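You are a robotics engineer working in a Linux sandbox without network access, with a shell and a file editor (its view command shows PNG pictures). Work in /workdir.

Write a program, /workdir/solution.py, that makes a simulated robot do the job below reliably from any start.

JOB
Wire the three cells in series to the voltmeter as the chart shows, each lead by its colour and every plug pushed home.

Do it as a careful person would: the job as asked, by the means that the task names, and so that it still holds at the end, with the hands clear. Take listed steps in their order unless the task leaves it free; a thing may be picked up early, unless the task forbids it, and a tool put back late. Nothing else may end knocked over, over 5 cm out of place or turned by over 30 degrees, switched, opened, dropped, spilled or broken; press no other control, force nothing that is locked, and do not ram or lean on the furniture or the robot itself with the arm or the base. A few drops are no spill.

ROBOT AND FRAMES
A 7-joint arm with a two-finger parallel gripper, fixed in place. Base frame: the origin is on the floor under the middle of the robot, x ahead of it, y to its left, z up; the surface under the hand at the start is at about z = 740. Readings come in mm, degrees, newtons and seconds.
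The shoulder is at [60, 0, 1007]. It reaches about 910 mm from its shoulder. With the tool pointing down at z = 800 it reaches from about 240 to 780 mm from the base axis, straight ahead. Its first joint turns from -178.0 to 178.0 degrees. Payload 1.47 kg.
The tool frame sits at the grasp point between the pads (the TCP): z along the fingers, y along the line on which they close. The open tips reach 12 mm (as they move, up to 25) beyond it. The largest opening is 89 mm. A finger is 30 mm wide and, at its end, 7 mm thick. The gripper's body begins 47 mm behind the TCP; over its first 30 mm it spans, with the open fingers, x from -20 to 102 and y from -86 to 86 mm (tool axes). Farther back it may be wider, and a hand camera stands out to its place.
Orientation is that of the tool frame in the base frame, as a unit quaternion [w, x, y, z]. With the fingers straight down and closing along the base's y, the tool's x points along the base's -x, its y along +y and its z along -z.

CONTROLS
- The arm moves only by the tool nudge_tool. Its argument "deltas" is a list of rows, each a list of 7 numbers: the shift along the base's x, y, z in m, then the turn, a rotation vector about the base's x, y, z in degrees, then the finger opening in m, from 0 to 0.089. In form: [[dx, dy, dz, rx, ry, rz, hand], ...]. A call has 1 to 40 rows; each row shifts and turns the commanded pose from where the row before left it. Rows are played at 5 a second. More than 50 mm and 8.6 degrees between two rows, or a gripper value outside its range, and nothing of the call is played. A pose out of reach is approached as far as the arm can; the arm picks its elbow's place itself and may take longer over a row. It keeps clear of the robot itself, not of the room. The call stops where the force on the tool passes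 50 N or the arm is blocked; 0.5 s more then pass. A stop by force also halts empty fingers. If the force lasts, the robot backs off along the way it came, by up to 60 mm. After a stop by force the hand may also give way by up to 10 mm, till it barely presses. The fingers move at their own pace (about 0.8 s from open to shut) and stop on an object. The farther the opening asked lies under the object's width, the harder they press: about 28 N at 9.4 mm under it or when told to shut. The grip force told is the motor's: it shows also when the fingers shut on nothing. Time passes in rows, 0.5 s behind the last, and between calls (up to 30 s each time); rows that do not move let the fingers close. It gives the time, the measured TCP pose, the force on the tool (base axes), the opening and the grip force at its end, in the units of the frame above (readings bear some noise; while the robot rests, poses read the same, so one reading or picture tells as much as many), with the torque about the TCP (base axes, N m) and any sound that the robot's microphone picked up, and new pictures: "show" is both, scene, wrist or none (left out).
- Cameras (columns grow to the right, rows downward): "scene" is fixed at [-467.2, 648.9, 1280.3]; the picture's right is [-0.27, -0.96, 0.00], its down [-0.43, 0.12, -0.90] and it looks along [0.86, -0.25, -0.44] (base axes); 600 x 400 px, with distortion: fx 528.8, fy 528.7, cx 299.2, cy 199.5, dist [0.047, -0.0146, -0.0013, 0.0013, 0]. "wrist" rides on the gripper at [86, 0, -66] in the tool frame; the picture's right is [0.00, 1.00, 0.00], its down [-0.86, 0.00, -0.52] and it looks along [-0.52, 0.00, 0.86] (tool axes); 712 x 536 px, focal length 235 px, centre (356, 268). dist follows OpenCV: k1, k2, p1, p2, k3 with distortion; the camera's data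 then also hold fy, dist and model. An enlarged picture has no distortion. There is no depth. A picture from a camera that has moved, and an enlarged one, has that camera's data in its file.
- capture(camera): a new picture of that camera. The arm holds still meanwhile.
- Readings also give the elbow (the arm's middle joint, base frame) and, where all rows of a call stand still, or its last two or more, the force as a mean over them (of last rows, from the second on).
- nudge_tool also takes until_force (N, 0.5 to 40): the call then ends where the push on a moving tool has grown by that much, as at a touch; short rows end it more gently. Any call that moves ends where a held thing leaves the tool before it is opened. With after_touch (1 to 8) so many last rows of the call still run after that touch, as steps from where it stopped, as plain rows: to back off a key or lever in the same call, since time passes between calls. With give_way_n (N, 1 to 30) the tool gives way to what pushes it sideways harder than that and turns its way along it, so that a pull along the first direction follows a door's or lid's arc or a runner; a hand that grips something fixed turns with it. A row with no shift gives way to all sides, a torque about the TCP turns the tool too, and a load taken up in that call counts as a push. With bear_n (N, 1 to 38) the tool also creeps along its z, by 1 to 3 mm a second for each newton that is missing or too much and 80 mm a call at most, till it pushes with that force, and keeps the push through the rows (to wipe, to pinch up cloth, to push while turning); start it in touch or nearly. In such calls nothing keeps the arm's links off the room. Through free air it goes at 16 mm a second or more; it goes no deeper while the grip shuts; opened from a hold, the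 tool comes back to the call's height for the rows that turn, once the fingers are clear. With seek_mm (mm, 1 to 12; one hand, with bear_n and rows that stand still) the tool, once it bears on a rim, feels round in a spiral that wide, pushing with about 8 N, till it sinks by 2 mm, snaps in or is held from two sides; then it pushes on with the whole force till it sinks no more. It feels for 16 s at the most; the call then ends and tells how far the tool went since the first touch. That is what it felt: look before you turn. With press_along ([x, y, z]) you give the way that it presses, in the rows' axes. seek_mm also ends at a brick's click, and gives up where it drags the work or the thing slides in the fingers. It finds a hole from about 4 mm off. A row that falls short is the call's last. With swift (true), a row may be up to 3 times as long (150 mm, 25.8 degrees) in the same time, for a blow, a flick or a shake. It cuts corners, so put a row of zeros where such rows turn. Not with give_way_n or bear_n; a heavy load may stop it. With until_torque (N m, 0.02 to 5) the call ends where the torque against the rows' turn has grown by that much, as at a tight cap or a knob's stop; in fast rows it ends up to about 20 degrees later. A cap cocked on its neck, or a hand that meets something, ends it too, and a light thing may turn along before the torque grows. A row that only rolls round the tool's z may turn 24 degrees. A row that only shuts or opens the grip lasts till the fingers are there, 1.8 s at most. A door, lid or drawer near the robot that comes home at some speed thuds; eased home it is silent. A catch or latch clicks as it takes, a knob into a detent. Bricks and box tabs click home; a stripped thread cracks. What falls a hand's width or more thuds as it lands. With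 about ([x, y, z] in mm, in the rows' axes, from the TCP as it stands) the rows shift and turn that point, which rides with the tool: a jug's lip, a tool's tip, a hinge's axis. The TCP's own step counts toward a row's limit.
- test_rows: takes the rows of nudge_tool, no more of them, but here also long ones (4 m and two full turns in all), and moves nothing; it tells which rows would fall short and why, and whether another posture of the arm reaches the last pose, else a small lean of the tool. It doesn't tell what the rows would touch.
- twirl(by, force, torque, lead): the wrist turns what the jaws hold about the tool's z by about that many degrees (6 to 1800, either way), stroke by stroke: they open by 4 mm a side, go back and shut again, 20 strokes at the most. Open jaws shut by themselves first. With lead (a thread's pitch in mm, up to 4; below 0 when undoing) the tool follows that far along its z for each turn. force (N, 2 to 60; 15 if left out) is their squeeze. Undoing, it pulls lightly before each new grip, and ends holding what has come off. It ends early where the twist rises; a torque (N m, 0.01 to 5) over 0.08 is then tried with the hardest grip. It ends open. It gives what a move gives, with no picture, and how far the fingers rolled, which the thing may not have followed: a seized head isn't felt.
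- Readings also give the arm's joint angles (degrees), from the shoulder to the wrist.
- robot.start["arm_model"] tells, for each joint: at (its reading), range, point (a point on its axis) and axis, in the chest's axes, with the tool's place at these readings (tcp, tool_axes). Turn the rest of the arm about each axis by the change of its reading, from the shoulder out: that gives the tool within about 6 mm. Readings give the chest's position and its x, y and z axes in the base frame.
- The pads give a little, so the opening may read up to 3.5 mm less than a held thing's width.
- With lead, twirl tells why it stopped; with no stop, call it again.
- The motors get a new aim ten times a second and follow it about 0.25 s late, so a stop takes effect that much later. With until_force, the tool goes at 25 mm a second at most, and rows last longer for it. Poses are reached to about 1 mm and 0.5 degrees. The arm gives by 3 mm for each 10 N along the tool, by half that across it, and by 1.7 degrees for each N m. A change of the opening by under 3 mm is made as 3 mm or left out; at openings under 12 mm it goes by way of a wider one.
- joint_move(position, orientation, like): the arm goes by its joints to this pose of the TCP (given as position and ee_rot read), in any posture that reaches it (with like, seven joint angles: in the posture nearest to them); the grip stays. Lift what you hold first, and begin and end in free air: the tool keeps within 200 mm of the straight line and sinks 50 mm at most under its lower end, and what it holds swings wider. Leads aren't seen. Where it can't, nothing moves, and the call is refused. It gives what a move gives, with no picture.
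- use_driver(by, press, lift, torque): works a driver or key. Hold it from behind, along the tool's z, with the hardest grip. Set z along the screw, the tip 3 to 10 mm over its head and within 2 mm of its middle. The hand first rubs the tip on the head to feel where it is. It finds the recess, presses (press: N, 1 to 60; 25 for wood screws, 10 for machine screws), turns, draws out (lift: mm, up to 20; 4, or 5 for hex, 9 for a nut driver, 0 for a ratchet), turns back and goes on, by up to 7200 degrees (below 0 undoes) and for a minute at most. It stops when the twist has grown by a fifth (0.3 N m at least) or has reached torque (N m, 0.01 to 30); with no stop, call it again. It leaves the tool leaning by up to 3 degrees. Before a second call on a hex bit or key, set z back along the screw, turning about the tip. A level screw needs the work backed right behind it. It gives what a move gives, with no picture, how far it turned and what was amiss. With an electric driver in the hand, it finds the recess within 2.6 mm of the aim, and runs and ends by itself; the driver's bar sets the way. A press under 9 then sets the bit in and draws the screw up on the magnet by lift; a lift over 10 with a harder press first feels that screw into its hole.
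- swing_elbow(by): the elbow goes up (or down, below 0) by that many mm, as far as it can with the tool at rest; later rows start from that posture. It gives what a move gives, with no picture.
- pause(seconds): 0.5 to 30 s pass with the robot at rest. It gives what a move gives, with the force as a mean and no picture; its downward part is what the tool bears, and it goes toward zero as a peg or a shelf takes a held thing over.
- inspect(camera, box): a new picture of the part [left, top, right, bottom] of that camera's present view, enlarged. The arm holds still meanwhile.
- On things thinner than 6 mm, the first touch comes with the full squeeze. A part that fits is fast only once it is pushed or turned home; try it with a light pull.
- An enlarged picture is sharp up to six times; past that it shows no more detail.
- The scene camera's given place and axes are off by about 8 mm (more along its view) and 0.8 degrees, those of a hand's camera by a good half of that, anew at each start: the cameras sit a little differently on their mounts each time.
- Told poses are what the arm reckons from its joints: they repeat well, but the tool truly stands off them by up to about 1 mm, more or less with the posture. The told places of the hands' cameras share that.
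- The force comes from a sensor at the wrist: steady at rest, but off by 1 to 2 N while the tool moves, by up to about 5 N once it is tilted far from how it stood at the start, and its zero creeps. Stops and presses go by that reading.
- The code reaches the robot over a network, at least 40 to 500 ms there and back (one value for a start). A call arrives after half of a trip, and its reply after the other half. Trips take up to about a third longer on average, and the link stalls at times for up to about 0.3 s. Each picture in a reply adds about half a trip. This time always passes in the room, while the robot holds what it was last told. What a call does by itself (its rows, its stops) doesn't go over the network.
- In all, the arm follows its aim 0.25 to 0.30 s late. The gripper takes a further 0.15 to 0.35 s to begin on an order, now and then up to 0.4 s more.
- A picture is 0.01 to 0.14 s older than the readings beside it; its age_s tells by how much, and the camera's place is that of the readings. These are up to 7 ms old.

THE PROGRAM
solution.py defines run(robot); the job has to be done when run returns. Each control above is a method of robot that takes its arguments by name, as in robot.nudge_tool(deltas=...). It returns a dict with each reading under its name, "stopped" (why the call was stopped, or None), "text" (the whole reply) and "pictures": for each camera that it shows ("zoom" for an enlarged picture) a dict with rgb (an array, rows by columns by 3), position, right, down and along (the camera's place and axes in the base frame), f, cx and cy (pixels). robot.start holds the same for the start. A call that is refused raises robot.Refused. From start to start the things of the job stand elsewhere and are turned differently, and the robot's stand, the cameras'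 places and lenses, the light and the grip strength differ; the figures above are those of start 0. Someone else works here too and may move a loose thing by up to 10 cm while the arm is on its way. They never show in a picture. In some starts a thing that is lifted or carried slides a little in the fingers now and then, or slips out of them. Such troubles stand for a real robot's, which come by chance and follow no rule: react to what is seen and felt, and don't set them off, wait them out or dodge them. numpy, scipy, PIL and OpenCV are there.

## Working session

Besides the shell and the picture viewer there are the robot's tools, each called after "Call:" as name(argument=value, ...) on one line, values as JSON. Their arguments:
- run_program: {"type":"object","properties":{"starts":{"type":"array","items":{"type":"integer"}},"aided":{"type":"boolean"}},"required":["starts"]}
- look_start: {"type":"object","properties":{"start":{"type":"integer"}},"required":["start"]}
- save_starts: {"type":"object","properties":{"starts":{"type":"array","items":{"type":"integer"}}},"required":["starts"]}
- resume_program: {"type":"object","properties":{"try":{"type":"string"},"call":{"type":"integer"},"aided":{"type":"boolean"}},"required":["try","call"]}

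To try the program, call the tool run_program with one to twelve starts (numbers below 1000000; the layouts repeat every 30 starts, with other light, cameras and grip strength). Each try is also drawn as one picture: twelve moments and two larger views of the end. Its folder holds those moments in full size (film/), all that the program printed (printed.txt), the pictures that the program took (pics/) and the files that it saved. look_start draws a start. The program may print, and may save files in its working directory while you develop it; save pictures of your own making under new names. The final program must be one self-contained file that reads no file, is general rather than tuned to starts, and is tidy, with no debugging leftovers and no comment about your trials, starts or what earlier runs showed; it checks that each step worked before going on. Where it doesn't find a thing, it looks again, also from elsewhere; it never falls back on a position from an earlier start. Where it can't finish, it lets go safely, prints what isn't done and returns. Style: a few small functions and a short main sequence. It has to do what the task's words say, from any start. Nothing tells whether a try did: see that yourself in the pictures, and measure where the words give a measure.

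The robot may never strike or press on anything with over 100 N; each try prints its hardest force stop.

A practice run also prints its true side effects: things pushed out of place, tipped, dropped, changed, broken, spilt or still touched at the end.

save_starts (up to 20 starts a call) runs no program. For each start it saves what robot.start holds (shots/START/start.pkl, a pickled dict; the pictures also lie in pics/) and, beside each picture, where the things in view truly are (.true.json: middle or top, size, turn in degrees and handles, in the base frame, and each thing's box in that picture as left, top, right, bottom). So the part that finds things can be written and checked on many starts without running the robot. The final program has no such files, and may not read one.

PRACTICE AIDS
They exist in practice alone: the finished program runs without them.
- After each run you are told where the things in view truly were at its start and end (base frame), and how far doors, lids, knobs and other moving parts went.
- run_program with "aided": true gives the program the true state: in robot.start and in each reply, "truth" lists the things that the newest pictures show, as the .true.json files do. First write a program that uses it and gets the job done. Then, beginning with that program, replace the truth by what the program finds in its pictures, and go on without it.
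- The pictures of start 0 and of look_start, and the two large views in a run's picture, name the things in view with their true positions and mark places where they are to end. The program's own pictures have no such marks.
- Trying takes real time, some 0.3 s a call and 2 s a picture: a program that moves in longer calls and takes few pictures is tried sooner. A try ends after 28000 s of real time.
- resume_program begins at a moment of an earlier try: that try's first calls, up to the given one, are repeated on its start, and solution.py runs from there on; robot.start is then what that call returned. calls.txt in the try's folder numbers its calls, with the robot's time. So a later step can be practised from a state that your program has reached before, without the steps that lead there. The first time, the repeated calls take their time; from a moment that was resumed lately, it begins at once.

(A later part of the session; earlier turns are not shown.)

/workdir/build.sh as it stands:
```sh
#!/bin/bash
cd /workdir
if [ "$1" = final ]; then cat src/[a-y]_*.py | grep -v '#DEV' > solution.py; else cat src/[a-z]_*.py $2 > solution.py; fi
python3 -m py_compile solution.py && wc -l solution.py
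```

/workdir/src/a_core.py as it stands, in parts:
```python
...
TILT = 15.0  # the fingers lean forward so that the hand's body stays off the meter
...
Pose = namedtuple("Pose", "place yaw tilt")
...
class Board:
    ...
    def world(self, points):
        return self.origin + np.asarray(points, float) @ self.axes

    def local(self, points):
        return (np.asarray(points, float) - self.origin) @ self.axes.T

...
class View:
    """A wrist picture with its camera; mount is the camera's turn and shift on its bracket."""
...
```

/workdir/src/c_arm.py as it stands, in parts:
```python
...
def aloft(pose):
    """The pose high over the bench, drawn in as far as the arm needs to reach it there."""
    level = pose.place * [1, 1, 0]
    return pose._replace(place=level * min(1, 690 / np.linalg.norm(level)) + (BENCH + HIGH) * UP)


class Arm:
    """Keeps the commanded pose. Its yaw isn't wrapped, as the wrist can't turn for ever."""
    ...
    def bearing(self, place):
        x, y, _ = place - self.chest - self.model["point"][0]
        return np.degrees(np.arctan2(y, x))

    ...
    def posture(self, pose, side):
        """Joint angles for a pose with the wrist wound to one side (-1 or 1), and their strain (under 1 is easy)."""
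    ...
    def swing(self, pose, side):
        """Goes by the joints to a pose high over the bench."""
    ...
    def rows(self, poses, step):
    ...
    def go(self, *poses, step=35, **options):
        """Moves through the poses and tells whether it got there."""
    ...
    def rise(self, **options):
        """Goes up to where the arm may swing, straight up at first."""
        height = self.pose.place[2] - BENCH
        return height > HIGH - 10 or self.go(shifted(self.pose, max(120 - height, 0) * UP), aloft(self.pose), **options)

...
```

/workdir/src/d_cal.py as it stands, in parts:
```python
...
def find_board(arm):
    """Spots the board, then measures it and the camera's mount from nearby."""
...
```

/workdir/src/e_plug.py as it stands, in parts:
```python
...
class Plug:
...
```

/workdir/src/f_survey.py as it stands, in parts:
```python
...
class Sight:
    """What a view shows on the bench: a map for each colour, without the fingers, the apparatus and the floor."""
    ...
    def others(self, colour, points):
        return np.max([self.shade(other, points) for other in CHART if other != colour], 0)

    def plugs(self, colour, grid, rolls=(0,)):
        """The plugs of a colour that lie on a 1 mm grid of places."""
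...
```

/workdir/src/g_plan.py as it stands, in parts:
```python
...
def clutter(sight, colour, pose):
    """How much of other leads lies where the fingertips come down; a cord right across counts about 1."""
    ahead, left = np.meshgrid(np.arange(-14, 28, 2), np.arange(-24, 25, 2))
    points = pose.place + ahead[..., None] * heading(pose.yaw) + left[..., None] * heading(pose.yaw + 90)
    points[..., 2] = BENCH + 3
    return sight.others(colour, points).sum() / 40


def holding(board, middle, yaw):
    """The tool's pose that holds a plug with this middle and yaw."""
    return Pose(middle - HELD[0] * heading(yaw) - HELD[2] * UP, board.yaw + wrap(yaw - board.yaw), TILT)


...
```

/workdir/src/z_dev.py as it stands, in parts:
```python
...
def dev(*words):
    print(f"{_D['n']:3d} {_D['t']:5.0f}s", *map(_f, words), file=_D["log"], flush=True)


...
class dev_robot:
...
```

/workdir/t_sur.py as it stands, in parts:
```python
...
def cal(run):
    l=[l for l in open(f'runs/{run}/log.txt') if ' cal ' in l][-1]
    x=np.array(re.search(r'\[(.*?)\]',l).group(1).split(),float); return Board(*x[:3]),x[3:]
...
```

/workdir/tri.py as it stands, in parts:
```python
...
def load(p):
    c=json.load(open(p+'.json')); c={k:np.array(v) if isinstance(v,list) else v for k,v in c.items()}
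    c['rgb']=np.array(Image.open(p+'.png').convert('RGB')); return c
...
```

View /workdir/v/all0.png

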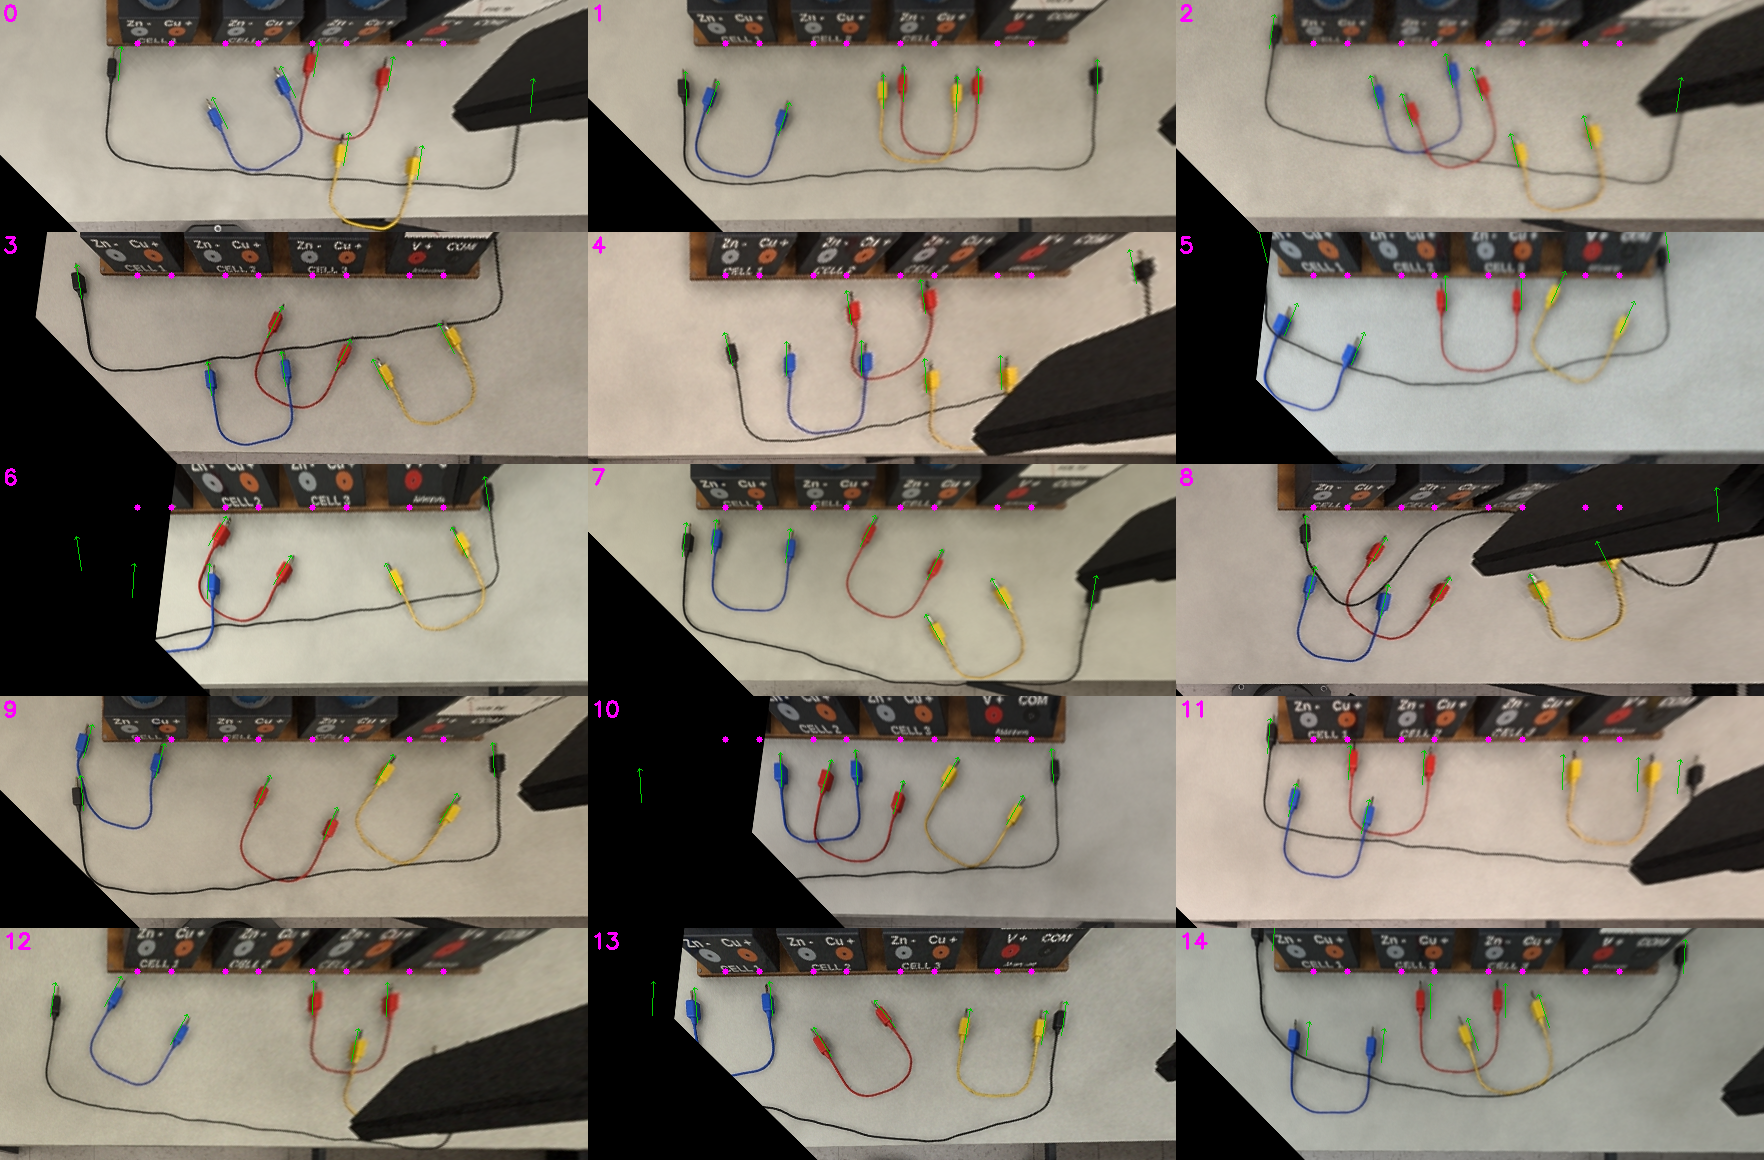

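```bash
cd /workdir && cat ed.py ov.sh lg.sh zs.py t_plan.py lib.py; ls runs | tail -20; ./ov.sh 020_start38
```

```text
def sub(p,*pairs):
    s=open(p).read()
    for a,b in zip(pairs[::2],pairs[1::2]):
        assert a in s,(p,a)
        s=s.replace(a,b)
    open(p,'w').write(s)
#!/bin/bash
# overview: tasks with the abnormal events
W=${W:-150} ./lg.sh $1 $2 $3 | grep -E "SURVEY|TASK|HANG|SPREAD|LAY|HEARD|SHORT|force on|again|REFUSED$X" | sed -e '/SURVEY/s/ 0\.[0-9][0-9]//g' -e 's/SURVEY//' -e 's/ cost / c/' -e 's/ grip / g/' -e 's/TASK //' | awk '{$2=""; print}'
#!/bin/bash
# compact log view: lg.sh run_start [from] [to]
awk -v a=${2:-0} -v b=${3:-99999} '$1>=a && $1<=b' runs/$1/log.txt | grep -v "HEARD \['heard: snap'\]" | sed -e 's/the force on the tool changed by as much as was asked; the commanded po[a-z]*/TOUCH/' -e 's/stopped in row/row/' -e 's/  */ /g' -e 's/\[ /[/g' | cut -c1-${W:-210}
"""zs.py cols scale run:call,call ... : montage of the pictures taken by these calls (or the last one before) -> v/a.png"""
import sys,glob
from PIL import Image,ImageDraw
cols,sc=int(sys.argv[1]),float(sys.argv[2]); ims=[]
for a in sys.argv[3:]:
    run,ns=a.split(':')
    calls=[int(l.split()[0]) for l in open(f'runs/{run}/calls.txt') if 'capture' in l or 'inspect' in l]
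    fs=sorted(glob.glob(f'runs/{run}/pics/*.png'),key=lambda f:int(f.split('/')[-1].split('_')[0]))[2:]
    for n in map(int,ns.split(',')):
        i=max(k for k,c in enumerate(calls) if c<=n)
        im=Image.open(fs[i]).convert('RGB')
        if 'zoom' in fs[i]: im=im.rotate(180)
        im=im.resize((int(712*sc),int(536*sc)),Image.LANCZOS); ImageDraw.Draw(im).text((3,3),f'{run}:{calls[i]}',fill=(255,0,255)); ims.append(im)
w,h=ims[0].size; M=Image.new('RGB',(w*cols,h*((len(ims)+cols-1)//cols)))
for k,i in enumerate(ims): M.paste(i,(k%cols*w,k//cols*h))
M.save('v/a.png')
from t_sur import *
import os
class R: pass
for run in sorted(glob.glob('runs/01[345]*')):
    run=os.path.basename(run); st=int(run.split('start')[1]); b,m=cal(run)
    r=R(); r.start=pickle.load(open(f'shots/{st}/start.pkl','rb')); a=Arm(r); found=[];sights=[]
    for f in sorted(glob.glob(f'runs/{run}/pics/*_wrist.png'))[6:8]:
        v=View(load(f[:-4]),m); s=Sight(v,b,set()); u=int(b.local(v.eye)[0]); sights.append(s)
        found+=[p for c in CHART for p in s.plugs(c,b.grid((u-300,u+300),(BENCH_EDGE,170),7))]
    sc=Scene(loose_plugs(b,found,set()),set(),sights); t=time.time(); task=choose(a,b,sc,[]); t1=time.time()
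    a.pose=task.grip.pose; out=''
    if hangs(task.grip,set()) and not task.seats:
        u,p=parking(a,b,task.grip.plug,sc); out=f"{u} {b.local(p.place).round()} black {[b.local(q.middle)[:2].round() for q in sc.loose if q.colour=='black']}"
    print(run,len(sc.loose),task.grip.plug.socket,task.seats,task.side,task.grip.cord,round(task.cost,1),b.local(task.grip.plug.middle).round(),'->',out,round(t1-t,1),round(time.time()-t1,1))
import pickle,sys,glob,json,time
for _f in sorted(glob.glob('/workdir/src/[a-y]_*.py')): exec(''.join(l for l in open(_f) if '#DEV' not in l))
from tri import load
from PIL import Image
np.set_printoptions(precision=2,suppress=True,linewidth=200)
018_start11
018_start24
018_start26
019_start19
019_start3
019_start5
019_start6
020_start30
020_start32
020_start34
020_start37
020_start38
020_start39
020_start40
020_start41
020_start42
020_start43
020_start45
020_start46
021_start38
18  2 10 bla(-11,-35,5) bla(648,14,3) blu(-3,-117,-13) blu(114,-144,-13) red(103,-66,-32) red(205,-129,-33) y
18  yellow [360. -124.] side 1 -> Cu1 lay c-5.50 g0.22
24  SPREAD -135 -1
27  LAY [-225. -107. 30.5] 0.00
35  2 10 bla(-11,-35,6) bla(648,13,3) blu(-3,-117,-13) blu(114,-144,-13) red(103,-66,-32) red(205,-129,-34)
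35  red [103. -66.] side -1 -> Cu3 seat c0.26 g0.05
41  SPREAD 435 1
57  2 10 bla(-10,-35,3) bla(648,13,3) blu(-3,-116,4) blu(110,-98,6) red(445,-79,-11) yel(-226,-91,-6) yel(-1
57  red [445. -79.] side 1 -> V+ seat c0.22 g0.14
77  2 9 bla(-10,-36,2) bla(648,14,4) blu(-3,-116,5) blu(110,-98,6) yel(-225,-91,-6) yel(-133,-88,14)
77  blue [-3. -116.] side -1 -> Cu2 seat c1.21 g1.09
83  SPREAD 280 1
84  LAY [-1.8 -132.1 33. ] 364.22
92  2 8 bla(-15,-36,5) bla(647,14,3) blu(-7,-116,8) blu(109,-98,4) yel(-226,-91,-6) yel(-133,-88,15)
92  blue [109. -98.] side -1 -> Zn3 seat c1.09 g0.86
98  SPREAD 194 1
119  LAY [278.6 -106.9 30.5] -4.57
127  2 10 bla(197,-142,24) bla(625,-1,-53) blu(185,-75,-11) blu(280,-100,-5) yel(-226,-91,-6) yel(-133,-88,13) 0.7
127  black [197. -142.] side 1 -> Zn1 lay c-2.75 g0.02
134  LAY [8.5 -104.7 30.5] 29.88
142  2 11 bla(0,-89,32) bla(625,-1,-54) blu(187,-79,-26) blu(220,-106,14) yel(-226,-91,-6) yel(-133,-88,13)
142  blue [187. -79.] side -1 -> Cu2 seat c1.70 g1.52
148  SPREAD 280 1
164  2 9 bla(29,-105,50) bla(622,-14,-95) blu(277,-89,24) yel(-226,-91,-6) yel(-133,-88,13)
164  black [29. -105.] side 1 -> Zn1 lay c-3.78 g0.00
172  2 12 bla(29,-104,49) bla(622,-13,-95) blu(277,-89,25) yel(-226,-91,-6) yel(-133,-88,13)
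172  black [29. -104.] side 1 -> Zn1 lay c-1.29 g0.00
180  2 9 bla(29,-104,51) bla(623,-13,-93) blu(274,-86,18) yel(-226,-91,-5) yel(-133,-88,14)
180  blue [274. -86.] side 1 -> Zn3 seat c2.45 g2.22
214  2 6 bla(29,-104,51) bla(623,-13,-96) yel(-226,-91,-6) yel(-133,-88,13)
214  yellow [-133. -88.] side -1 -> Zn2 seat c0.36 g0.32
220  SPREAD 54 -1
235  2 4 bla(29,-104,49) bla(622,-13,-96) yel(61,-81,-12)
235  yellow [61. -81.] side -1 -> Cu1 seat c0.73 g0.56
271  LAY [-34.7 -106.2 30.5] 18.15
279  2 5 bla(8,-119,36) bla(622,-13,-96) yel(-33,-104,40)
279  yellow [-33. -104.] side -1 -> Cu1 seat c2.02 g0.70
299  2 3 bla(16,-113,35) bla(622,-13,-95)
299  black [16. -113.] side -1 -> Zn1 seat c1.42 g0.10
313  move SHORT left [13.7 14.3 -0.4] F [-11.9, -6.0, 1.9] J [175 -78 -91 118 -93 78 -110] o 14.40 ['heard: snap']
315  move SHORT left [-2.6 0.3 197.2] F [0.1, 0.2, -0.1] J [175 -77 -91 119 -94 78 -108] o 26.00 ['out of reach, approached as far as the arm can:
316  move SHORT left [-0.7 0. -27.9] F [-0.3, 0.4, -0.3] J [175 -78 -91 119 -94 78 -108] o 26.00 ['out of reach, approached as far as the arm can:
319  move SHORT left [-1.8 1.3 192.9] F [-0.1, 0.0, -0.5] J [175 -76 -91 119 -93 77 -108] o 26.00 ['out of reach, approached as far as the arm can
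320  move SHORT left [-0.7 0.9 -23. ] F [-1.3, 1.6, 0.3] J [175 -78 -91 119 -95 78 -107] o 26.40 ['out of reach, approached as far as the arm can:
327  2 2 bla(622,-13,-96)
341  7 4 bla(622,-12,-94)
353  2 2 bla(622,-13,-95)
367  7 4 bla(622,-14,-95)
379  2 1 bla(622,-13,-96)
393  7 5 bla(622,-12,-94)
405  2 2 bla(622,-13,-95)
419  7 6 bla(622,-13,-95)
431  2 1 bla(623,-13,-96)
445  7 4 bla(622,-14,-95)
```

```bash
cd /workdir && cat probe.py && python3 -c "
import pickle,numpy as np,scipy
s=pickle.load(open('shots/8/start.pkl','rb'))
print(s['arm_model']['range'], scipy.__version__)
print(s['text'][:1500])
"; head -12 runs/021_start38/log.txt; sed -n 1,5p runs/021_start38/calls.txt
```

```text
def J(arm, tag):
    dev(tag, np.round(arm.reply["joint angles"]).astype(int), "elbow", np.round(arm.reply["elbow"]), arm.reply["stopped"] or "", extra(arm.reply)[:2])


def run(robot):
    robot = dev_robot(robot)
    arm = Arm(robot)
    board = find_board(arm)
    for mode in (0, 1, 2):
        pose = shifted(holding(board, board.world([16, -113, 7]), board.yaw + 34), 25 * UP)
        arm.rise()
        come_over(arm, board, pose, -1); J(arm, f"hover{mode}")
        def up(tag):
            arm.reply = robot.swing_elbow(by=300); J(arm, tag + " up")
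        if mode == 1:
            up("hover")
        arm.go(pose, step=8); J(arm, "down")
        carry(arm, shifted(pose, 40 * UP)); J(arm, "lift")
        carry(arm, board.pose(0, -135, 92, 0, -5)); J(arm, "look")
        if mode:
            up("look")
        carry(arm, board.pose(0, -66, 70)); J(arm, "ready")
        carry(arm, board.pose(0, -30, 70)); J(arm, "in")
        if not mode:
            up("in")
        arm.rise(step=12, until_force=7); J(arm, "risen")
        look_from(arm, board, 0)
[[-175.0, 175.0], [-116.0, 118.0], [-175.0, 175.0], [-3.0, 181.0], [-175.0, 175.0], [-95.0, 178.0], [-175.0, 175.0]] 1.16.1
time: 0.0
position: [165.8, 485.9, 1060.7]
ee_rot: [0.0, -0.001, 1.0, 0.0]
wrist_force: [0.0, 0.0, 0.0]
torque: [0.0, 0.0, 0.0]
opening: 88.7
grasp_force: 0.0
joint angles: [77.3, 3.5, 0.4, 97.4, 0.0, 79.1, -102.4]
elbow: [74.9, 69.1, 1296.0]
chest position: [-0.0, 0.1, 1006.9]
chest axes: [[1.0, 0.0, 0.0], [0.0, 1.0, 0.0], [0.0, 0.0, 1.0]]
  1     2s   swing like [  73  -14  -34  122   -8   70 -162] got [  71  -14  -32  122   -8   70 -163] 
  5     6s gap 0.19 27.70 4.55
 13    15s cal [313.8 507.8  44.9   0.3  -0.4   0.1  -5.2  -1.6   6.1] [6, 5, 2, 3, 3] 0.08
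 13    15s cal [313.8 507.8  44.9   0.3  -0.4   0.   -5.2  -1.6   6.1] [6, 5, 2, 3, 3] 0.08
 15    19s   swing like [  65  -17    3  131   -8   53 -148] got [  65  -17    4  131   -8   52 -148] 
 16    23s hover0 [ 150  -41  -87  141  -61   42 -152] elbow [ 250.  -49. 1230.]  []
 17    26s down [ 161  -40 -103  141  -71   34 -146] elbow [ 264.  -15. 1223.]  []
 18    28s lift [ 153  -40  -92  142  -64   39 -150] elbow [ 253.  -39. 1230.]  []
 19    30s look [ 175  -38 -102  126  -41   58 -126] elbow [ 251.   35. 1232.]  []
 20    34s ready [ 175  -48 -104  126  -76   52 -107] elbow [ 291.   32. 1192.]  []
 21    36s in [ 175  -76  -92  119  -93   76 -109] elbow [ 348.   29. 1075.]  []
 22    37s in up [ 175  -76  -92  119  -93   76 -109] elbow [ 348.   29. 1076.]  ['out of reach, approached as far as the arm can: row 1']
1 1.5 s joint_move
2 3.7 s nudge_tool
3 3.8 s capture
4 5.8 s nudge_tool
5 5.9 s inspect
```

```bash
cd /workdir && cat > probe.py <<'E'

def run(robot):
    robot = dev_robot(robot)
    arm = Arm(robot)
    board = find_board(arm)
    for u, v in ((250, -200), (250, -130), (16, -130), (-100, -100), (600, -100)):
        for side in (-1, 1):
            place = board.world([u, v, 55])
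            r = np.linalg.norm((place - [60, 0, 0])[:2])
            def pose(roll):
                return Pose(place, arm.bearing(place) + side * (180 - roll), TILT)
            arm.rise()
            arm.swing(aloft(pose(150)), side)
            arm.go(pose(150))
            dev("PLACE", u, v, "r", r, "bearing", arm.bearing(place), "side", side)
            for roll in (156, 162, 166, 170, 174, 178, 184, 170, 150):
                arm.go(pose(roll))
                dev("   ", roll, np.round(arm.reply["joint angles"]).astype(int), "strain", arm.posture(pose(roll), side)[1])
E
./build.sh dev probe.py
```

```text
1124 solution.py
```

Call:
run_program(starts=[38])

```text
start 38: the program ran to its end; ended at 197 s after 133 calls; force stops 0; side effects: none; picture: runs/022_start38/film.png
truly, at the start (base frame, mm): yellow test lead middle [510.0, 69.0, 743.0]; yellow banana plug middle [479.0, 165.0, 747.0], turned -18.0 degrees; yellow banana plug middle [593.0, 127.0, 747.0], turned -18.0 degrees; blue test lead middle [192.0, 334.0, 743.0]; blue banana plug middle [230.0, 427.0, 747.0], turned -58.0 degrees; blue banana plug middle [293.0, 325.0, 747.0], turned -58.0 degrees; red test lead middle [275.0, 312.0, 743.0]; red banana plug middle [340.0, 388.0, 747.0], turned -77.0 degrees; red banana plug middle [367.0, 271.0, 747.0], turned -77.0 degrees; black test lead middle [492.0, 229.0, 743.0]; black banana plug middle [281.0, 490.0, 747.0], turned -41.0 degrees; black banana plug middle [780.0, 59.0, 747.0], turned -41.0 degrees
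truly, at the end (base frame, mm): yellow test lead middle [510.0, 69.0, 743.0]; yellow banana plug middle [479.0, 165.0, 747.0], turned -18.0 degrees; yellow banana plug middle [593.0, 127.0, 747.0], turned -18.0 degrees; blue test lead middle [192.0, 334.0, 743.0]; blue banana plug middle [230.0, 427.0, 747.0], turned -58.0 degrees; blue banana plug middle [293.0, 325.0, 747.0], turned -58.0 degrees; red test lead middle [275.0, 312.0, 743.0]; red banana plug middle [340.0, 388.0, 747.0], turned -77.0 degrees; red banana plug middle [367.0, 271.0, 747.0], turned -77.0 degrees; black test lead middle [492.0, 229.0, 743.0]; black banana plug middle [281.0, 490.0, 747.0], turned -41.0 degrees; black banana plug middle [780.0, 59.0, 747.0], turned -41.0 degrees
```

```bash
cd /workdir && grep -v swing runs/022_start38/log.txt | cut -c11-130 | tail -n +5 | sed -e 's/  */ /g'
```

```text
 156 [ 24 -7 8 164 -26 11 -132] strain 1.67
 162 [ 26 -7 5 165 -23 9 -141] strain 1.72
 166 [ 28 -8 3 165 -20 8 -148] strain 1.74
 170 [ 31 -8 0 166 -17 8 -156] strain 1.77
 174 [ 34 -8 -3 166 -13 7 -163] strain 1.79
 178 [ 38 -8 -7 166 -10 7 -170] strain 1.84
 184 [ 52 -8 -22 166 -11 7 -176] strain 1.95
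 170 [ 46 -8 -18 165 -28 8 -148] strain 1.77
 150 [ 40 -7 -9 163 -37 14 -118] strain 1.61
 PLACE 250 -200 r 345.60 bearing 33.22 side 1
 156 [ 44 -8 -9 164 26 11 132] strain 1.67
 162 [ 41 -8 -6 165 23 9 142] strain 1.72
 166 [ 38 -8 -3 166 20 8 148] strain 1.75
 170 [ 35 -8 0 166 17 8 156] strain 1.77
 174 [ 32 -8 3 166 14 7 163] strain 1.79
 178 [ 28 -8 7 166 10 7 171] strain 1.84
 184 [ 15 -8 22 166 12 7 176] strain 1.95
 170 [ 21 -8 17 165 27 8 148] strain 1.77
 150 [ 27 -7 8 163 36 14 118] strain 1.61
 PLACE 250 -130 r 414.39 bearing 35.18 side -1
 156 [ 30 4 4 151 -27 13 -132] strain 0.66
 162 [ 29 4 5 152 -23 12 -142] strain 0.67
 166 [ 28 4 6 152 -20 11 -149] strain 0.68
 170 [ 27 3 7 152 -15 10 -157] strain 0.68
 174 [ 25 3 9 153 -11 9 -165] strain 0.82
 178 [ 24 3 10 153 -6 9 -173] strain 1.11
 184 [ -18 5 50 153 -14 9 -174] strain 1.33
 170 [ -9 5 41 152 -27 11 -148] strain 0.68
 150 [ -2 5 36 149 -37 17 -118] strain 0.64
 PLACE 250 -130 r 414.39 bearing 35.18 side 1
 156 [ 40 4 -4 151 28 13 131] strain 0.66
 162 [ 41 4 -5 152 24 11 141] strain 0.67
 166 [ 42 3 -6 152 20 10 149] strain 0.68
 170 [ 44 3 -7 153 16 10 156] strain 0.68
 174 [ 45 3 -8 153 12 9 164] strain 0.82
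 178 [ 46 3 -10 153 6 9 173] strain 1.11
 184 [ 89 5 -50 153 15 9 174] strain 1.33
 170 [ 80 5 -41 152 26 11 149] strain 0.68
 150 [ 72 5 -35 149 37 17 118] strain 0.64
 PLACE 16 -130 r 440.14 bearing 66.78 side -1
 156 [ 63 7 3 146 -26 14 -132] strain 0.39
 162 [ 60 7 5 147 -23 12 -141] strain 0.35
 166 [ 58 7 7 147 -20 12 -148] strain 0.32
 170 [ 56 7 9 147 -17 11 -155] strain 0.29
 174 [ 54 7 11 148 -14 10 -162] strain 0.44
 178 [ 51 7 14 148 -10 10 -170] strain 0.70
 184 [ 33 8 31 148 -12 10 -176] strain 1.01
 170 [ 42 8 22 147 -23 11 -151] strain 0.29
 150 [ 50 8 16 145 -33 17 -121] strain 0.43
 PLACE 16 -130 r 440.14 bearing 66.78 side 1
 156 [ 64 7 3 146 25 14 133] strain 0.39
 162 [ 67 7 1 147 21 13 143] strain 0.35
 166 [ 68 7 0 147 19 12 149] strain 0.32
 170 [ 70 7 -2 148 15 11 157] strain 0.29
 174 [ 72 7 -4 148 12 10 164] strain 0.44
 178 [ 74 7 -7 148 8 10 171] strain 0.70
 184 [ 95 8 -26 148 11 10 176] strain 1.01
 170 [ 86 8 -17 147 22 12 152] strain 0.29
 150 [ 78 8 -11 145 32 17 122] strain 0.43
 PLACE -100 -100 r 520.23 bearing 77.47 side -1
 156 [ 76 19 2 129 -21 20 -137] strain 0.24
 162 [ 73 19 5 130 -20 19 -144] strain 0.19
 166 [ 70 19 7 130 -20 18 -149] strain 0.15
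 170 [ 68 18 9 130 -19 17 -154] strain 0.19
 174 [ 66 19 11 131 -18 17 -160] strain 0.35
 178 [ 62 19 14 131 -16 16 -166] strain 0.53
 184 [ 59 19 17 131 -15 16 -173] strain 0.80
 170 [ 62 19 14 130 -23 18 -152] strain 0.19
 150 [ 71 19 7 128 -27 22 -126] strain 0.28
 PLACE -100 -100 r 520.23 bearing 77.47 side 1
 156 [ 61 19 15 130 5 18 149] strain 0.24
 162 [ 65 19 12 130 4 17 156] strain 0.19
 166 [ 67 19 10 131 3 16 162] strain 0.15
 170 [ 70 18 7 131 2 16 167] strain 0.19
 174 [ 75 18 2 131 4 16 170] strain 0.35
 178 [ 78 18 0 131 2 16 176] strain 0.53
 184 [ 93 19 -15 131 11 16 176] strain 0.80
 170 [ 90 19 -12 130 20 17 154] strain 0.19
 150 [ 80 19 -3 128 24 21 128] strain 0.28
 PLACE 600 -100 r 607.14 bearing 1.14 side -1
 156 [ 5 31 -2 108 -12 27 -145] strain 0.16
 162 [ 2 31 0 109 -12 26 -151] strain 0.12
 166 [ 0 31 2 110 -12 26 -156] strain 0.11
 170 [ -2 31 4 110 -11 25 -160] strain 0.22
 174 [ -4 31 6 110 -11 25 -165] strain 0.38
 178 [ -8 31 10 110 -14 25 -168] strain 0.54
 184 [ -14 32 16 110 -16 25 -173] strain 0.80
 170 [ -11 32 12 110 -20 26 -155] strain 0.22
 150 [ -2 32 5 107 -20 30 -132] strain 0.19
 PLACE 600 -100 r 607.14 bearing 1.14 side 1
 156 [ 0 31 0 109 13 27 144] strain 0.16
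 162 [ 2 31 -2 110 13 26 150] strain 0.12
 166 [ 5 31 -4 110 13 25 155] strain 0.11
 170 [ 6 31 -6 110 13 25 160] strain 0.22
 174 [ 9 31 -8 110 13 24 164] strain 0.38
 178 [ 11 31 -10 110 13 24 169] strain 0.54
 184 [ 17 32 -16 110 16 25 174] strain 0.80
 170 [ 13 32 -12 110 20 26 155] strain 0.22
 150 [ 4 32 -5 108 21 29 133] strain 0.19
```

```bash
cd /workdir && cat t_sur.py t_hov.py | head -60; cat tri.py | head -20
```

```text
from lib import *
import re
def cal(run):
    l=[l for l in open(f'runs/{run}/log.txt') if ' cal ' in l][-1]
    x=np.array(re.search(r'\[(.*?)\]',l).group(1).split(),float); return Board(*x[:3]),x[3:]
if __name__=='__main__':
    run=sys.argv[1]; b,m=cal(run); ims=[]
    for n in sys.argv[2:]:
        v=View(load(f'runs/{run}/pics/{n}_wrist'),m); s=Sight(v,b,set()); u=int(b.local(v.eye)[0])
        grid=b.world(np.stack(np.meshgrid(np.arange(u-300,u+300),np.arange(BENCH_EDGE,120),7),-1)[:,:,0])
        print(n,[(p.colour[:3],*b.local(p.middle)[:2].astype(int).tolist(),round(float(p.fit),2)) for c in CHART for p in s.plugs(c,grid)])
        ims.append(np.hstack([v.picture['rgb'],(np.dstack([s.shades['black']]*3)*255).astype(np.uint8)])[:330])
    Image.fromarray(np.vstack(ims)).save('v/a.png')
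import pickle,sys
for f in ('a_core','b_board','c_arm','d_cal','e_plug','f_survey'): exec(''.join(l for l in open(f'src/{f}.py') if '#DEV' not in l))
from tri import load
from PIL import Image
b=Board(348.8,612.6,44.9); m=np.array([0.3,0.6,-0.2,-0.6,-4.9,-2.5]); top=[];bot=[]
for n in ('057','109','144','322','432'):
    v=View(load(f'runs/012_start1/pics/{n}_zoom'),m); s=Sight(v,b,set())
    top.append(cv2.resize(v.picture['rgb'],None,fx=.5,fy=.5)[::-1,::-1]); bot.append(cv2.resize((np.dstack([s.shades['black']]*3)*255).astype(np.uint8),None,fx=.5,fy=.5)[::-1,::-1])
third=[cv2.resize(load(f'runs/012_start1/pics/{n}')['rgb'],top[0].shape[1::-1])[::-1,::-1] for n in ('317_wrist','331_zoom','339_zoom','360_wrist','383_wrist')]
h,w=top[0].shape[:2]
Image.fromarray(np.vstack([np.hstack([cv2.resize(i,(w,h)) for i in r]) for r in (top,bot,third)])).save('v/a.png')
import numpy as np,cv2,json
from PIL import Image
def load(p):
    c=json.load(open(p+'.json')); c={k:np.array(v) if isinstance(v,list) else v for k,v in c.items()}
    c['rgb']=np.array(Image.open(p+'.png').convert('RGB')); return c
def ray(c,x,y):
    d=c['along']+(x-c['cx'])/c['f']*c['right']+(y-c['cy'])/c['f']*c['down']; return d/np.linalg.norm(d)
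def proj(c,P):
    d=np.asarray(P,float)-c['position']; z=d@c['along']; return np.stack([c['cx']+c['f']*(d@c['right'])/z,c['cy']+c['f']*(d@c['down'])/z],-1)
def tri(obs):
    A=0;b=0
    for c,x,y in obs:
        d=ray(c,x,y);M=np.eye(3)-np.outer(d,d);A=A+M;b=b+M@c['position']
    P=np.linalg.solve(A,b)
    return P,[np.round(proj(c,P)-[x,y],1).tolist() for c,x,y in obs]
if __name__=='__main__':
    C={k:load(f'runs/004_start0/pics/{k:03d}_wrist') for k in (1,2,3,5,7,9,11,13)}
    def o(k,x,y,ox=0,oy=0): return (C[k],711-(x-ox),535-(y-oy))
    S={'Zn1':[o(1,187,245),o(2,849,245,712),o(3,290,734,0,536),o(11,318,602,0,536)],
    'Cu1':[o(1,225,243),o(2,899,243,712),o(3,366,733,0,536),o(11,379,613,0,536)],
```

```bash
cd /workdir && cat > t_cov0.py <<'E'
"""Refit all hover pictures of the given runs -> cov.pkl"""
from t_sur import *
import os
from multiprocessing import Pool
def pics(run):
    calls=[int(l.split()[0]) for l in open(f'runs/{run}/calls.txt') if 'capture' in l or 'inspect' in l]
    fs=sorted(glob.glob(f'runs/{run}/pics/*.png'),key=lambda f:int(f.split('/')[-1].split('_')[0]))[2:]
    return dict(zip(calls,fs))
def one(run):
    b,m=cal(run); P=pics(run); out=[]; L=open(f'runs/{run}/log.txt').read().split('\n')
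    for i,l in enumerate(L):
        w=l.split()
        if ' TASK ' in l:
            col=w[3]; uv=np.array(re.search(r'\[(.*?)\]',l).group(1).split(),float); n0=int(w[0])
        if ' hover ' in l:
            n=int(w[0]); v=View(load(P[n][:-4]),m); s=Sight(v,b,set(),0.5)
            near=s.plugs(col,b.grid((uv[0]-35,uv[0]+35),(uv[1]-35,uv[1]+35),7),(0,45))
            if not near: continue
            p=max(near,key=lambda p:p.fit)
            g=[x for x in L[i:i+6] if ' grip ' in x and 'TASK' not in x]
            grid=np.stack(np.meshgrid(np.arange(-60,40,.5),np.arange(-30,30,.5),[0]),-1)[:,:,0]
            flat=Plug(col,p.middle,p.yaw)
            out.append((run,n,col,p.middle,p.yaw,p.roll,P[n],g[0].split()[3] if g else '',b.local(p.middle)))
    return out
if __name__=='__main__':
    runs=[os.path.basename(r) for a in sys.argv[1:] for r in sorted(glob.glob(f'runs/{a}*'))]
    R=sum(Pool(8).map(one,runs),[]); pickle.dump(R,open('cov.pkl','wb')); print(len(R))
E
nproc; time python3 t_cov0.py 019 020
cat > t_cov.py <<'E'
from t_sur import *
from PIL import ImageDraw
R=pickle.load(open('cov.pkl','rb')); rows=[]
for run,n,col,mid,yaw,roll,f,o,loc in R:
    b,m=cal(run); s=Sight(View(load(f[:-4]),m),b,set(),0.5); p=Plug(col,mid,yaw)
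    def along(xs,ys,z): return s.others(col,p.world(np.array([[(x,y,z) for y in ys] for x in xs]))).mean(1)
    body=along(np.arange(-17,8),(-3,0,3),7).sum()
    relief=along(np.arange(-36,-19),(-1,0,1),2).sum()
    pin=min(along(np.arange(11,34),(y,),1).sum() for y in (-4,4))
    cl=clutter(s,col,holding(b,mid,yaw))
    rows.append((run,n,col,o,body,relief,pin,cl,f))
rows.sort(key=lambda r:-max(r[4],r[5],r[6]/2))
ims=[]
for r in rows[:20]:
    print(r[0],r[1],r[2],r[3],*(f'{x:.1f}' for x in r[4:8]))
    im=Image.open(r[8]).convert('RGB').rotate(180).resize((284,214)); ImageDraw.Draw(im).text((2,2),f'{r[0][-2:]}:{r[1]} b{r[4]:.1f} r{r[5]:.1f} p{r[6]:.1f} c{r[7]:.1f} o{r[3]}',fill=(255,0,255)); ims.append(im)
M=Image.new('RGB',(284*5,214*4))
for k,i in enumerate(ims): M.paste(i,(k%5*284,k//5*214))
M.save('v/a.png')
E
python3 t_cov.py
```

```text
2
148
020_start38 95 blue 14.00 0.0 5.2 0.0 1.5
020_start38 60 red 14.00 0.0 0.0 3.0 0.3
020_start41 21 yellow  0.0 1.3 0.0 0.3
020_start37 119 blue 14.10 0.0 1.2 0.0 0.4
019_start3 21 yellow 13.90 0.0 0.0 1.6 0.5
020_start45 172 black 14.10 0.0 0.6 0.0 0.0
020_start39 109 blue 14.00 0.0 0.5 0.0 1.7
019_start3 262 black 13.90 0.0 0.2 0.0 0.0
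020_start43 248 black 14.00 0.2 0.0 0.0 0.0
020_start39 219 black 14.00 0.0 0.1 0.0 0.0
019_start5 203 black 13.90 0.1 0.0 0.0 0.0
019_start5 239 black 13.90 0.1 0.0 0.0 0.0
020_start39 178 black 14.00 0.0 0.1 0.0 0.0
020_start46 161 black 14.00 0.0 0.1 0.0 0.0
020_start41 255 black 13.90 0.1 0.0 0.0 0.0
020_start32 217 black 14.10 0.1 0.0 0.0 0.0
020_start38 145 blue 14.00 0.0 0.0 0.1 1.6
020_start40 179 black 13.90 0.0 0.0 0.0 0.0
020_start38 130 black 14.00 0.0 0.0 0.0 0.0
020_start38 175 black  0.0 0.0 0.0 0.0
real	0m24.254s
user	0m46.861s
sys	0m0.712s
```

View /workdir/v/a.png

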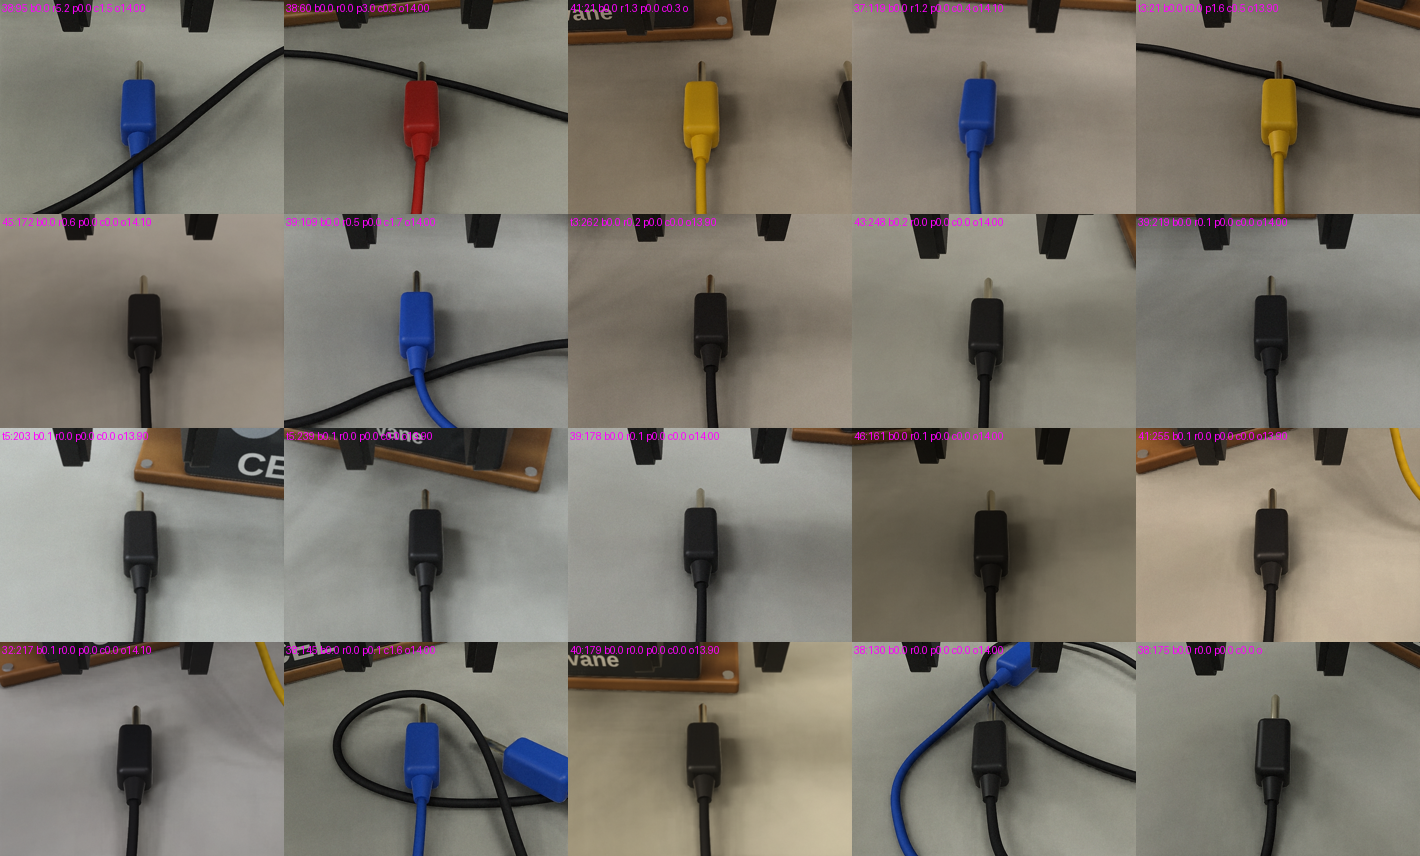

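```bash
cd /workdir && python3 zs.py 3 0.75 020_start38:80,75,77,90,92,125 && ./lg.sh 020_start38 77 126 | grep -v swing | cut -c1-190; ./lg.sh 020_start41 18 30 | cut -c1-250
```

```text
 77 252s SURVEY 2 9 bla(-10,-36,2) 0.77 bla(648,14,4) 0.81 blu(-3,-116,5) 0.73 blu(110,-98,6) 0.76 yel(-225,-91,-6) 0.75 yel(-133,-88,14) 0.74
 77 252s opts Cu2:s-1.2 Zn3:s-1.2 Zn2:s-12.4 Cu1:s-12.6 Zn1:s-24.1 COM:s+24.1 Zn1:l+27.7 COM:l-inf
 77 252s TASK blue [-3. -116.] side -1 -> Cu2 seat cost 1.21 grip 1.09
 80 260s hover 0.90 roll 0 [0.7 0.4 0. ] -0.46 clutter 1.40
 83 266s grip 14.80 [-0.2, -0.4, 4.1] [0.3 0.4 1.1]
 83 266s SPREAD 280 1
 84 270s move row 8: TOUCH left [178.8 -209.1 69.9] F [1.7, 0.0, -0.4] J [61 1 9 145 -15 21 -146] o 14.80 
 84 270s LAY [-1.8 -132.1 33. ] 364.22
 86 274s move row 9: TOUCH left [-1.2 -0.6 -2.2] F [0.1, -0.2, 0.6] J [62 12 4 144 -30 11 -134] o 14.80 
 92 293s SURVEY 2 8 bla(-15,-36,5) 0.79 bla(647,14,3) 0.79 blu(-7,-116,8) 0.73 blu(109,-98,4) 0.76 yel(-226,-91,-6) 0.74 yel(-133,-88,15) 0.74
 92 293s opts Zn3:s-1.1 Cu2:s-3.8 Cu2:k-5.2 Zn2:s-12.5 Cu1:s-12.6 Zn1:s-24.1 COM:s+24.1 Zn1:l+27.5 COM:l-inf
 92 293s TASK blue [109. -98.] side -1 -> Zn3 seat cost 1.09 grip 0.86
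 95 300s hover 0.76 roll 0 [-2.4 0.5 0. ] 2.31 clutter 1.62
 98 306s grip 14.00 [-0.2, 0.2, 0.2] [0.5 0.3 -1.1]
 98 306s SPREAD 194 1
103 351s held blue edge -1.1 pin 3.6 fill 64 fit 0.85 p 2.5 reach 0.0 y 0.0 z 1.3 true None None o 14.00 J [-17 8 49 134 -11 46 174]
105 355s hole Zn3 -0.15 -0.69 0.74
106 357s aim [0. 5.3 0.3]
107 358s move row 5: TOUCH left [7.3 12.4 -0.5] F [-0.4, 0.4, 0.0] J [3 16 29 132 -12 21 176] o 14.00 
107 358s poke [-0.6 2.6 -0.2] [-0.6 -0. 0. ]
110 363s held blue edge -2.6 pin 3.6 fill 57 fit 0.85 p 2.4 reach 3.2 y 0.1 z -0.3 true None None o 14.00 J [5 6 27 134 -6 46 171]
112 367s hole Zn3 -0.37 -0.61 0.74
113 368s aim [-1. 5.6 0.3]
114 371s move row 9: TOUCH left [5.6 4.1 0.7] F [-2.1, -1.0, -0.1] J [16 15 17 133 -3 18 170] o 14.00 
114 371s poke [0. -5.3 0.4] [-0.8 -2.2 -0.1]
115 373s move row 9: TOUCH left [16.5 16.9 0.2] F [-0.9, -0.5, -1.1] J [19 16 14 132 -2 19 168] o 14.00 
115 373s push 22 [279.9 -35.8 68.9] [-0.3 -1. -1.1] False
116 377s move row 15: TOUCH left [10.6 10.5 3.4] F [-1.4, -0.6, -0.3] J [24 19 9 127 0 22 168] o 14.00 
116 377s push 32 [279.9 -20.8 65.5] [-0.6 -1.4 -0.3] False
119 384s held blue edge -4.6 pin 5.1 fill 46 fit 0.85 p 7.5 reach 3.2 y 0.7 z -0.9 true None None o 14.00 J [23 6 8 134 -3 46 169]
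119 384s LAY [278.6 -106.9 30.5] -4.57
 18 28s SURVEY 2 11 bla(-60,16,-4) 0.70 bla(596,-57,-7) 0.79 blu(-25,-87,-14) 0.73 blu(92,-115,-14) 0.74 red(68,-28,-4) 0.78 red(187,-37,-4) 0.77 yel(410,-47,-1) 0.72 yel(530,-53,-3) 0.73
 18 28s opts Zn2:l+-6.0 Cu1:l+-5.6 Cu3:s-0.0 V+:s-0.2 Cu2:s-12.1 Zn3:s-13.2 COM:s+36.2 Zn1:k-41.4 Zn1:s-inf Zn1:l+inf COM:l-inf
 18 28s TASK yellow [530. -53.] side 1 -> Zn2 lay cost -5.98 grip 0.00
 19 32s swing like [9 21 3 87 7 59 147] got [11 21 0 87 9 60 146] 
 21 35s hover 0.69 roll 0 [-8.9 1.4 0. ] -175.60 clutter 0.27
 23 49s swing like [14 35 0 58 0 86 -31] got [13 35 2 59 -1 86 -31] 
 25 52s swing like [63 19 0 83 0 78 18] got [62 19 2 83 -1 78 19] 
 26 52s SURVEY 2 13 bla(-60,16,-4) 0.69 bla(596,-56,-7) 0.79 blu(-24,-87,-13) 0.74 blu(93,-116,-14) 0.73 red(68,-27,-4) 0.78 red(187,-36,-4) 0.76 yel(410,-47,-4) 0.71 yel(530,-53,-3) 0.73
 26 52s opts Cu1:l+-5.6 Zn2:l+-3.5 Zn2:k+-0.8 Cu3:s-0.0 V+:s-0.2 Cu2:s-12.1 Zn3:s-13.0 COM:s+36.1 Zn1:k-41.4 Zn1:s-inf Zn1:l+inf COM:l-inf
 26 52s TASK yellow [410. -47.] side 1 -> Cu1 lay cost -5.57 grip 0.41
 27 57s swing like [19 16 3 93 7 57 150] got [21 17 0 93 8 57 149] 
 29 60s hover 0.90 roll 0 [-0.5 2.1 0. ] 1.69 clutter 0.36
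```

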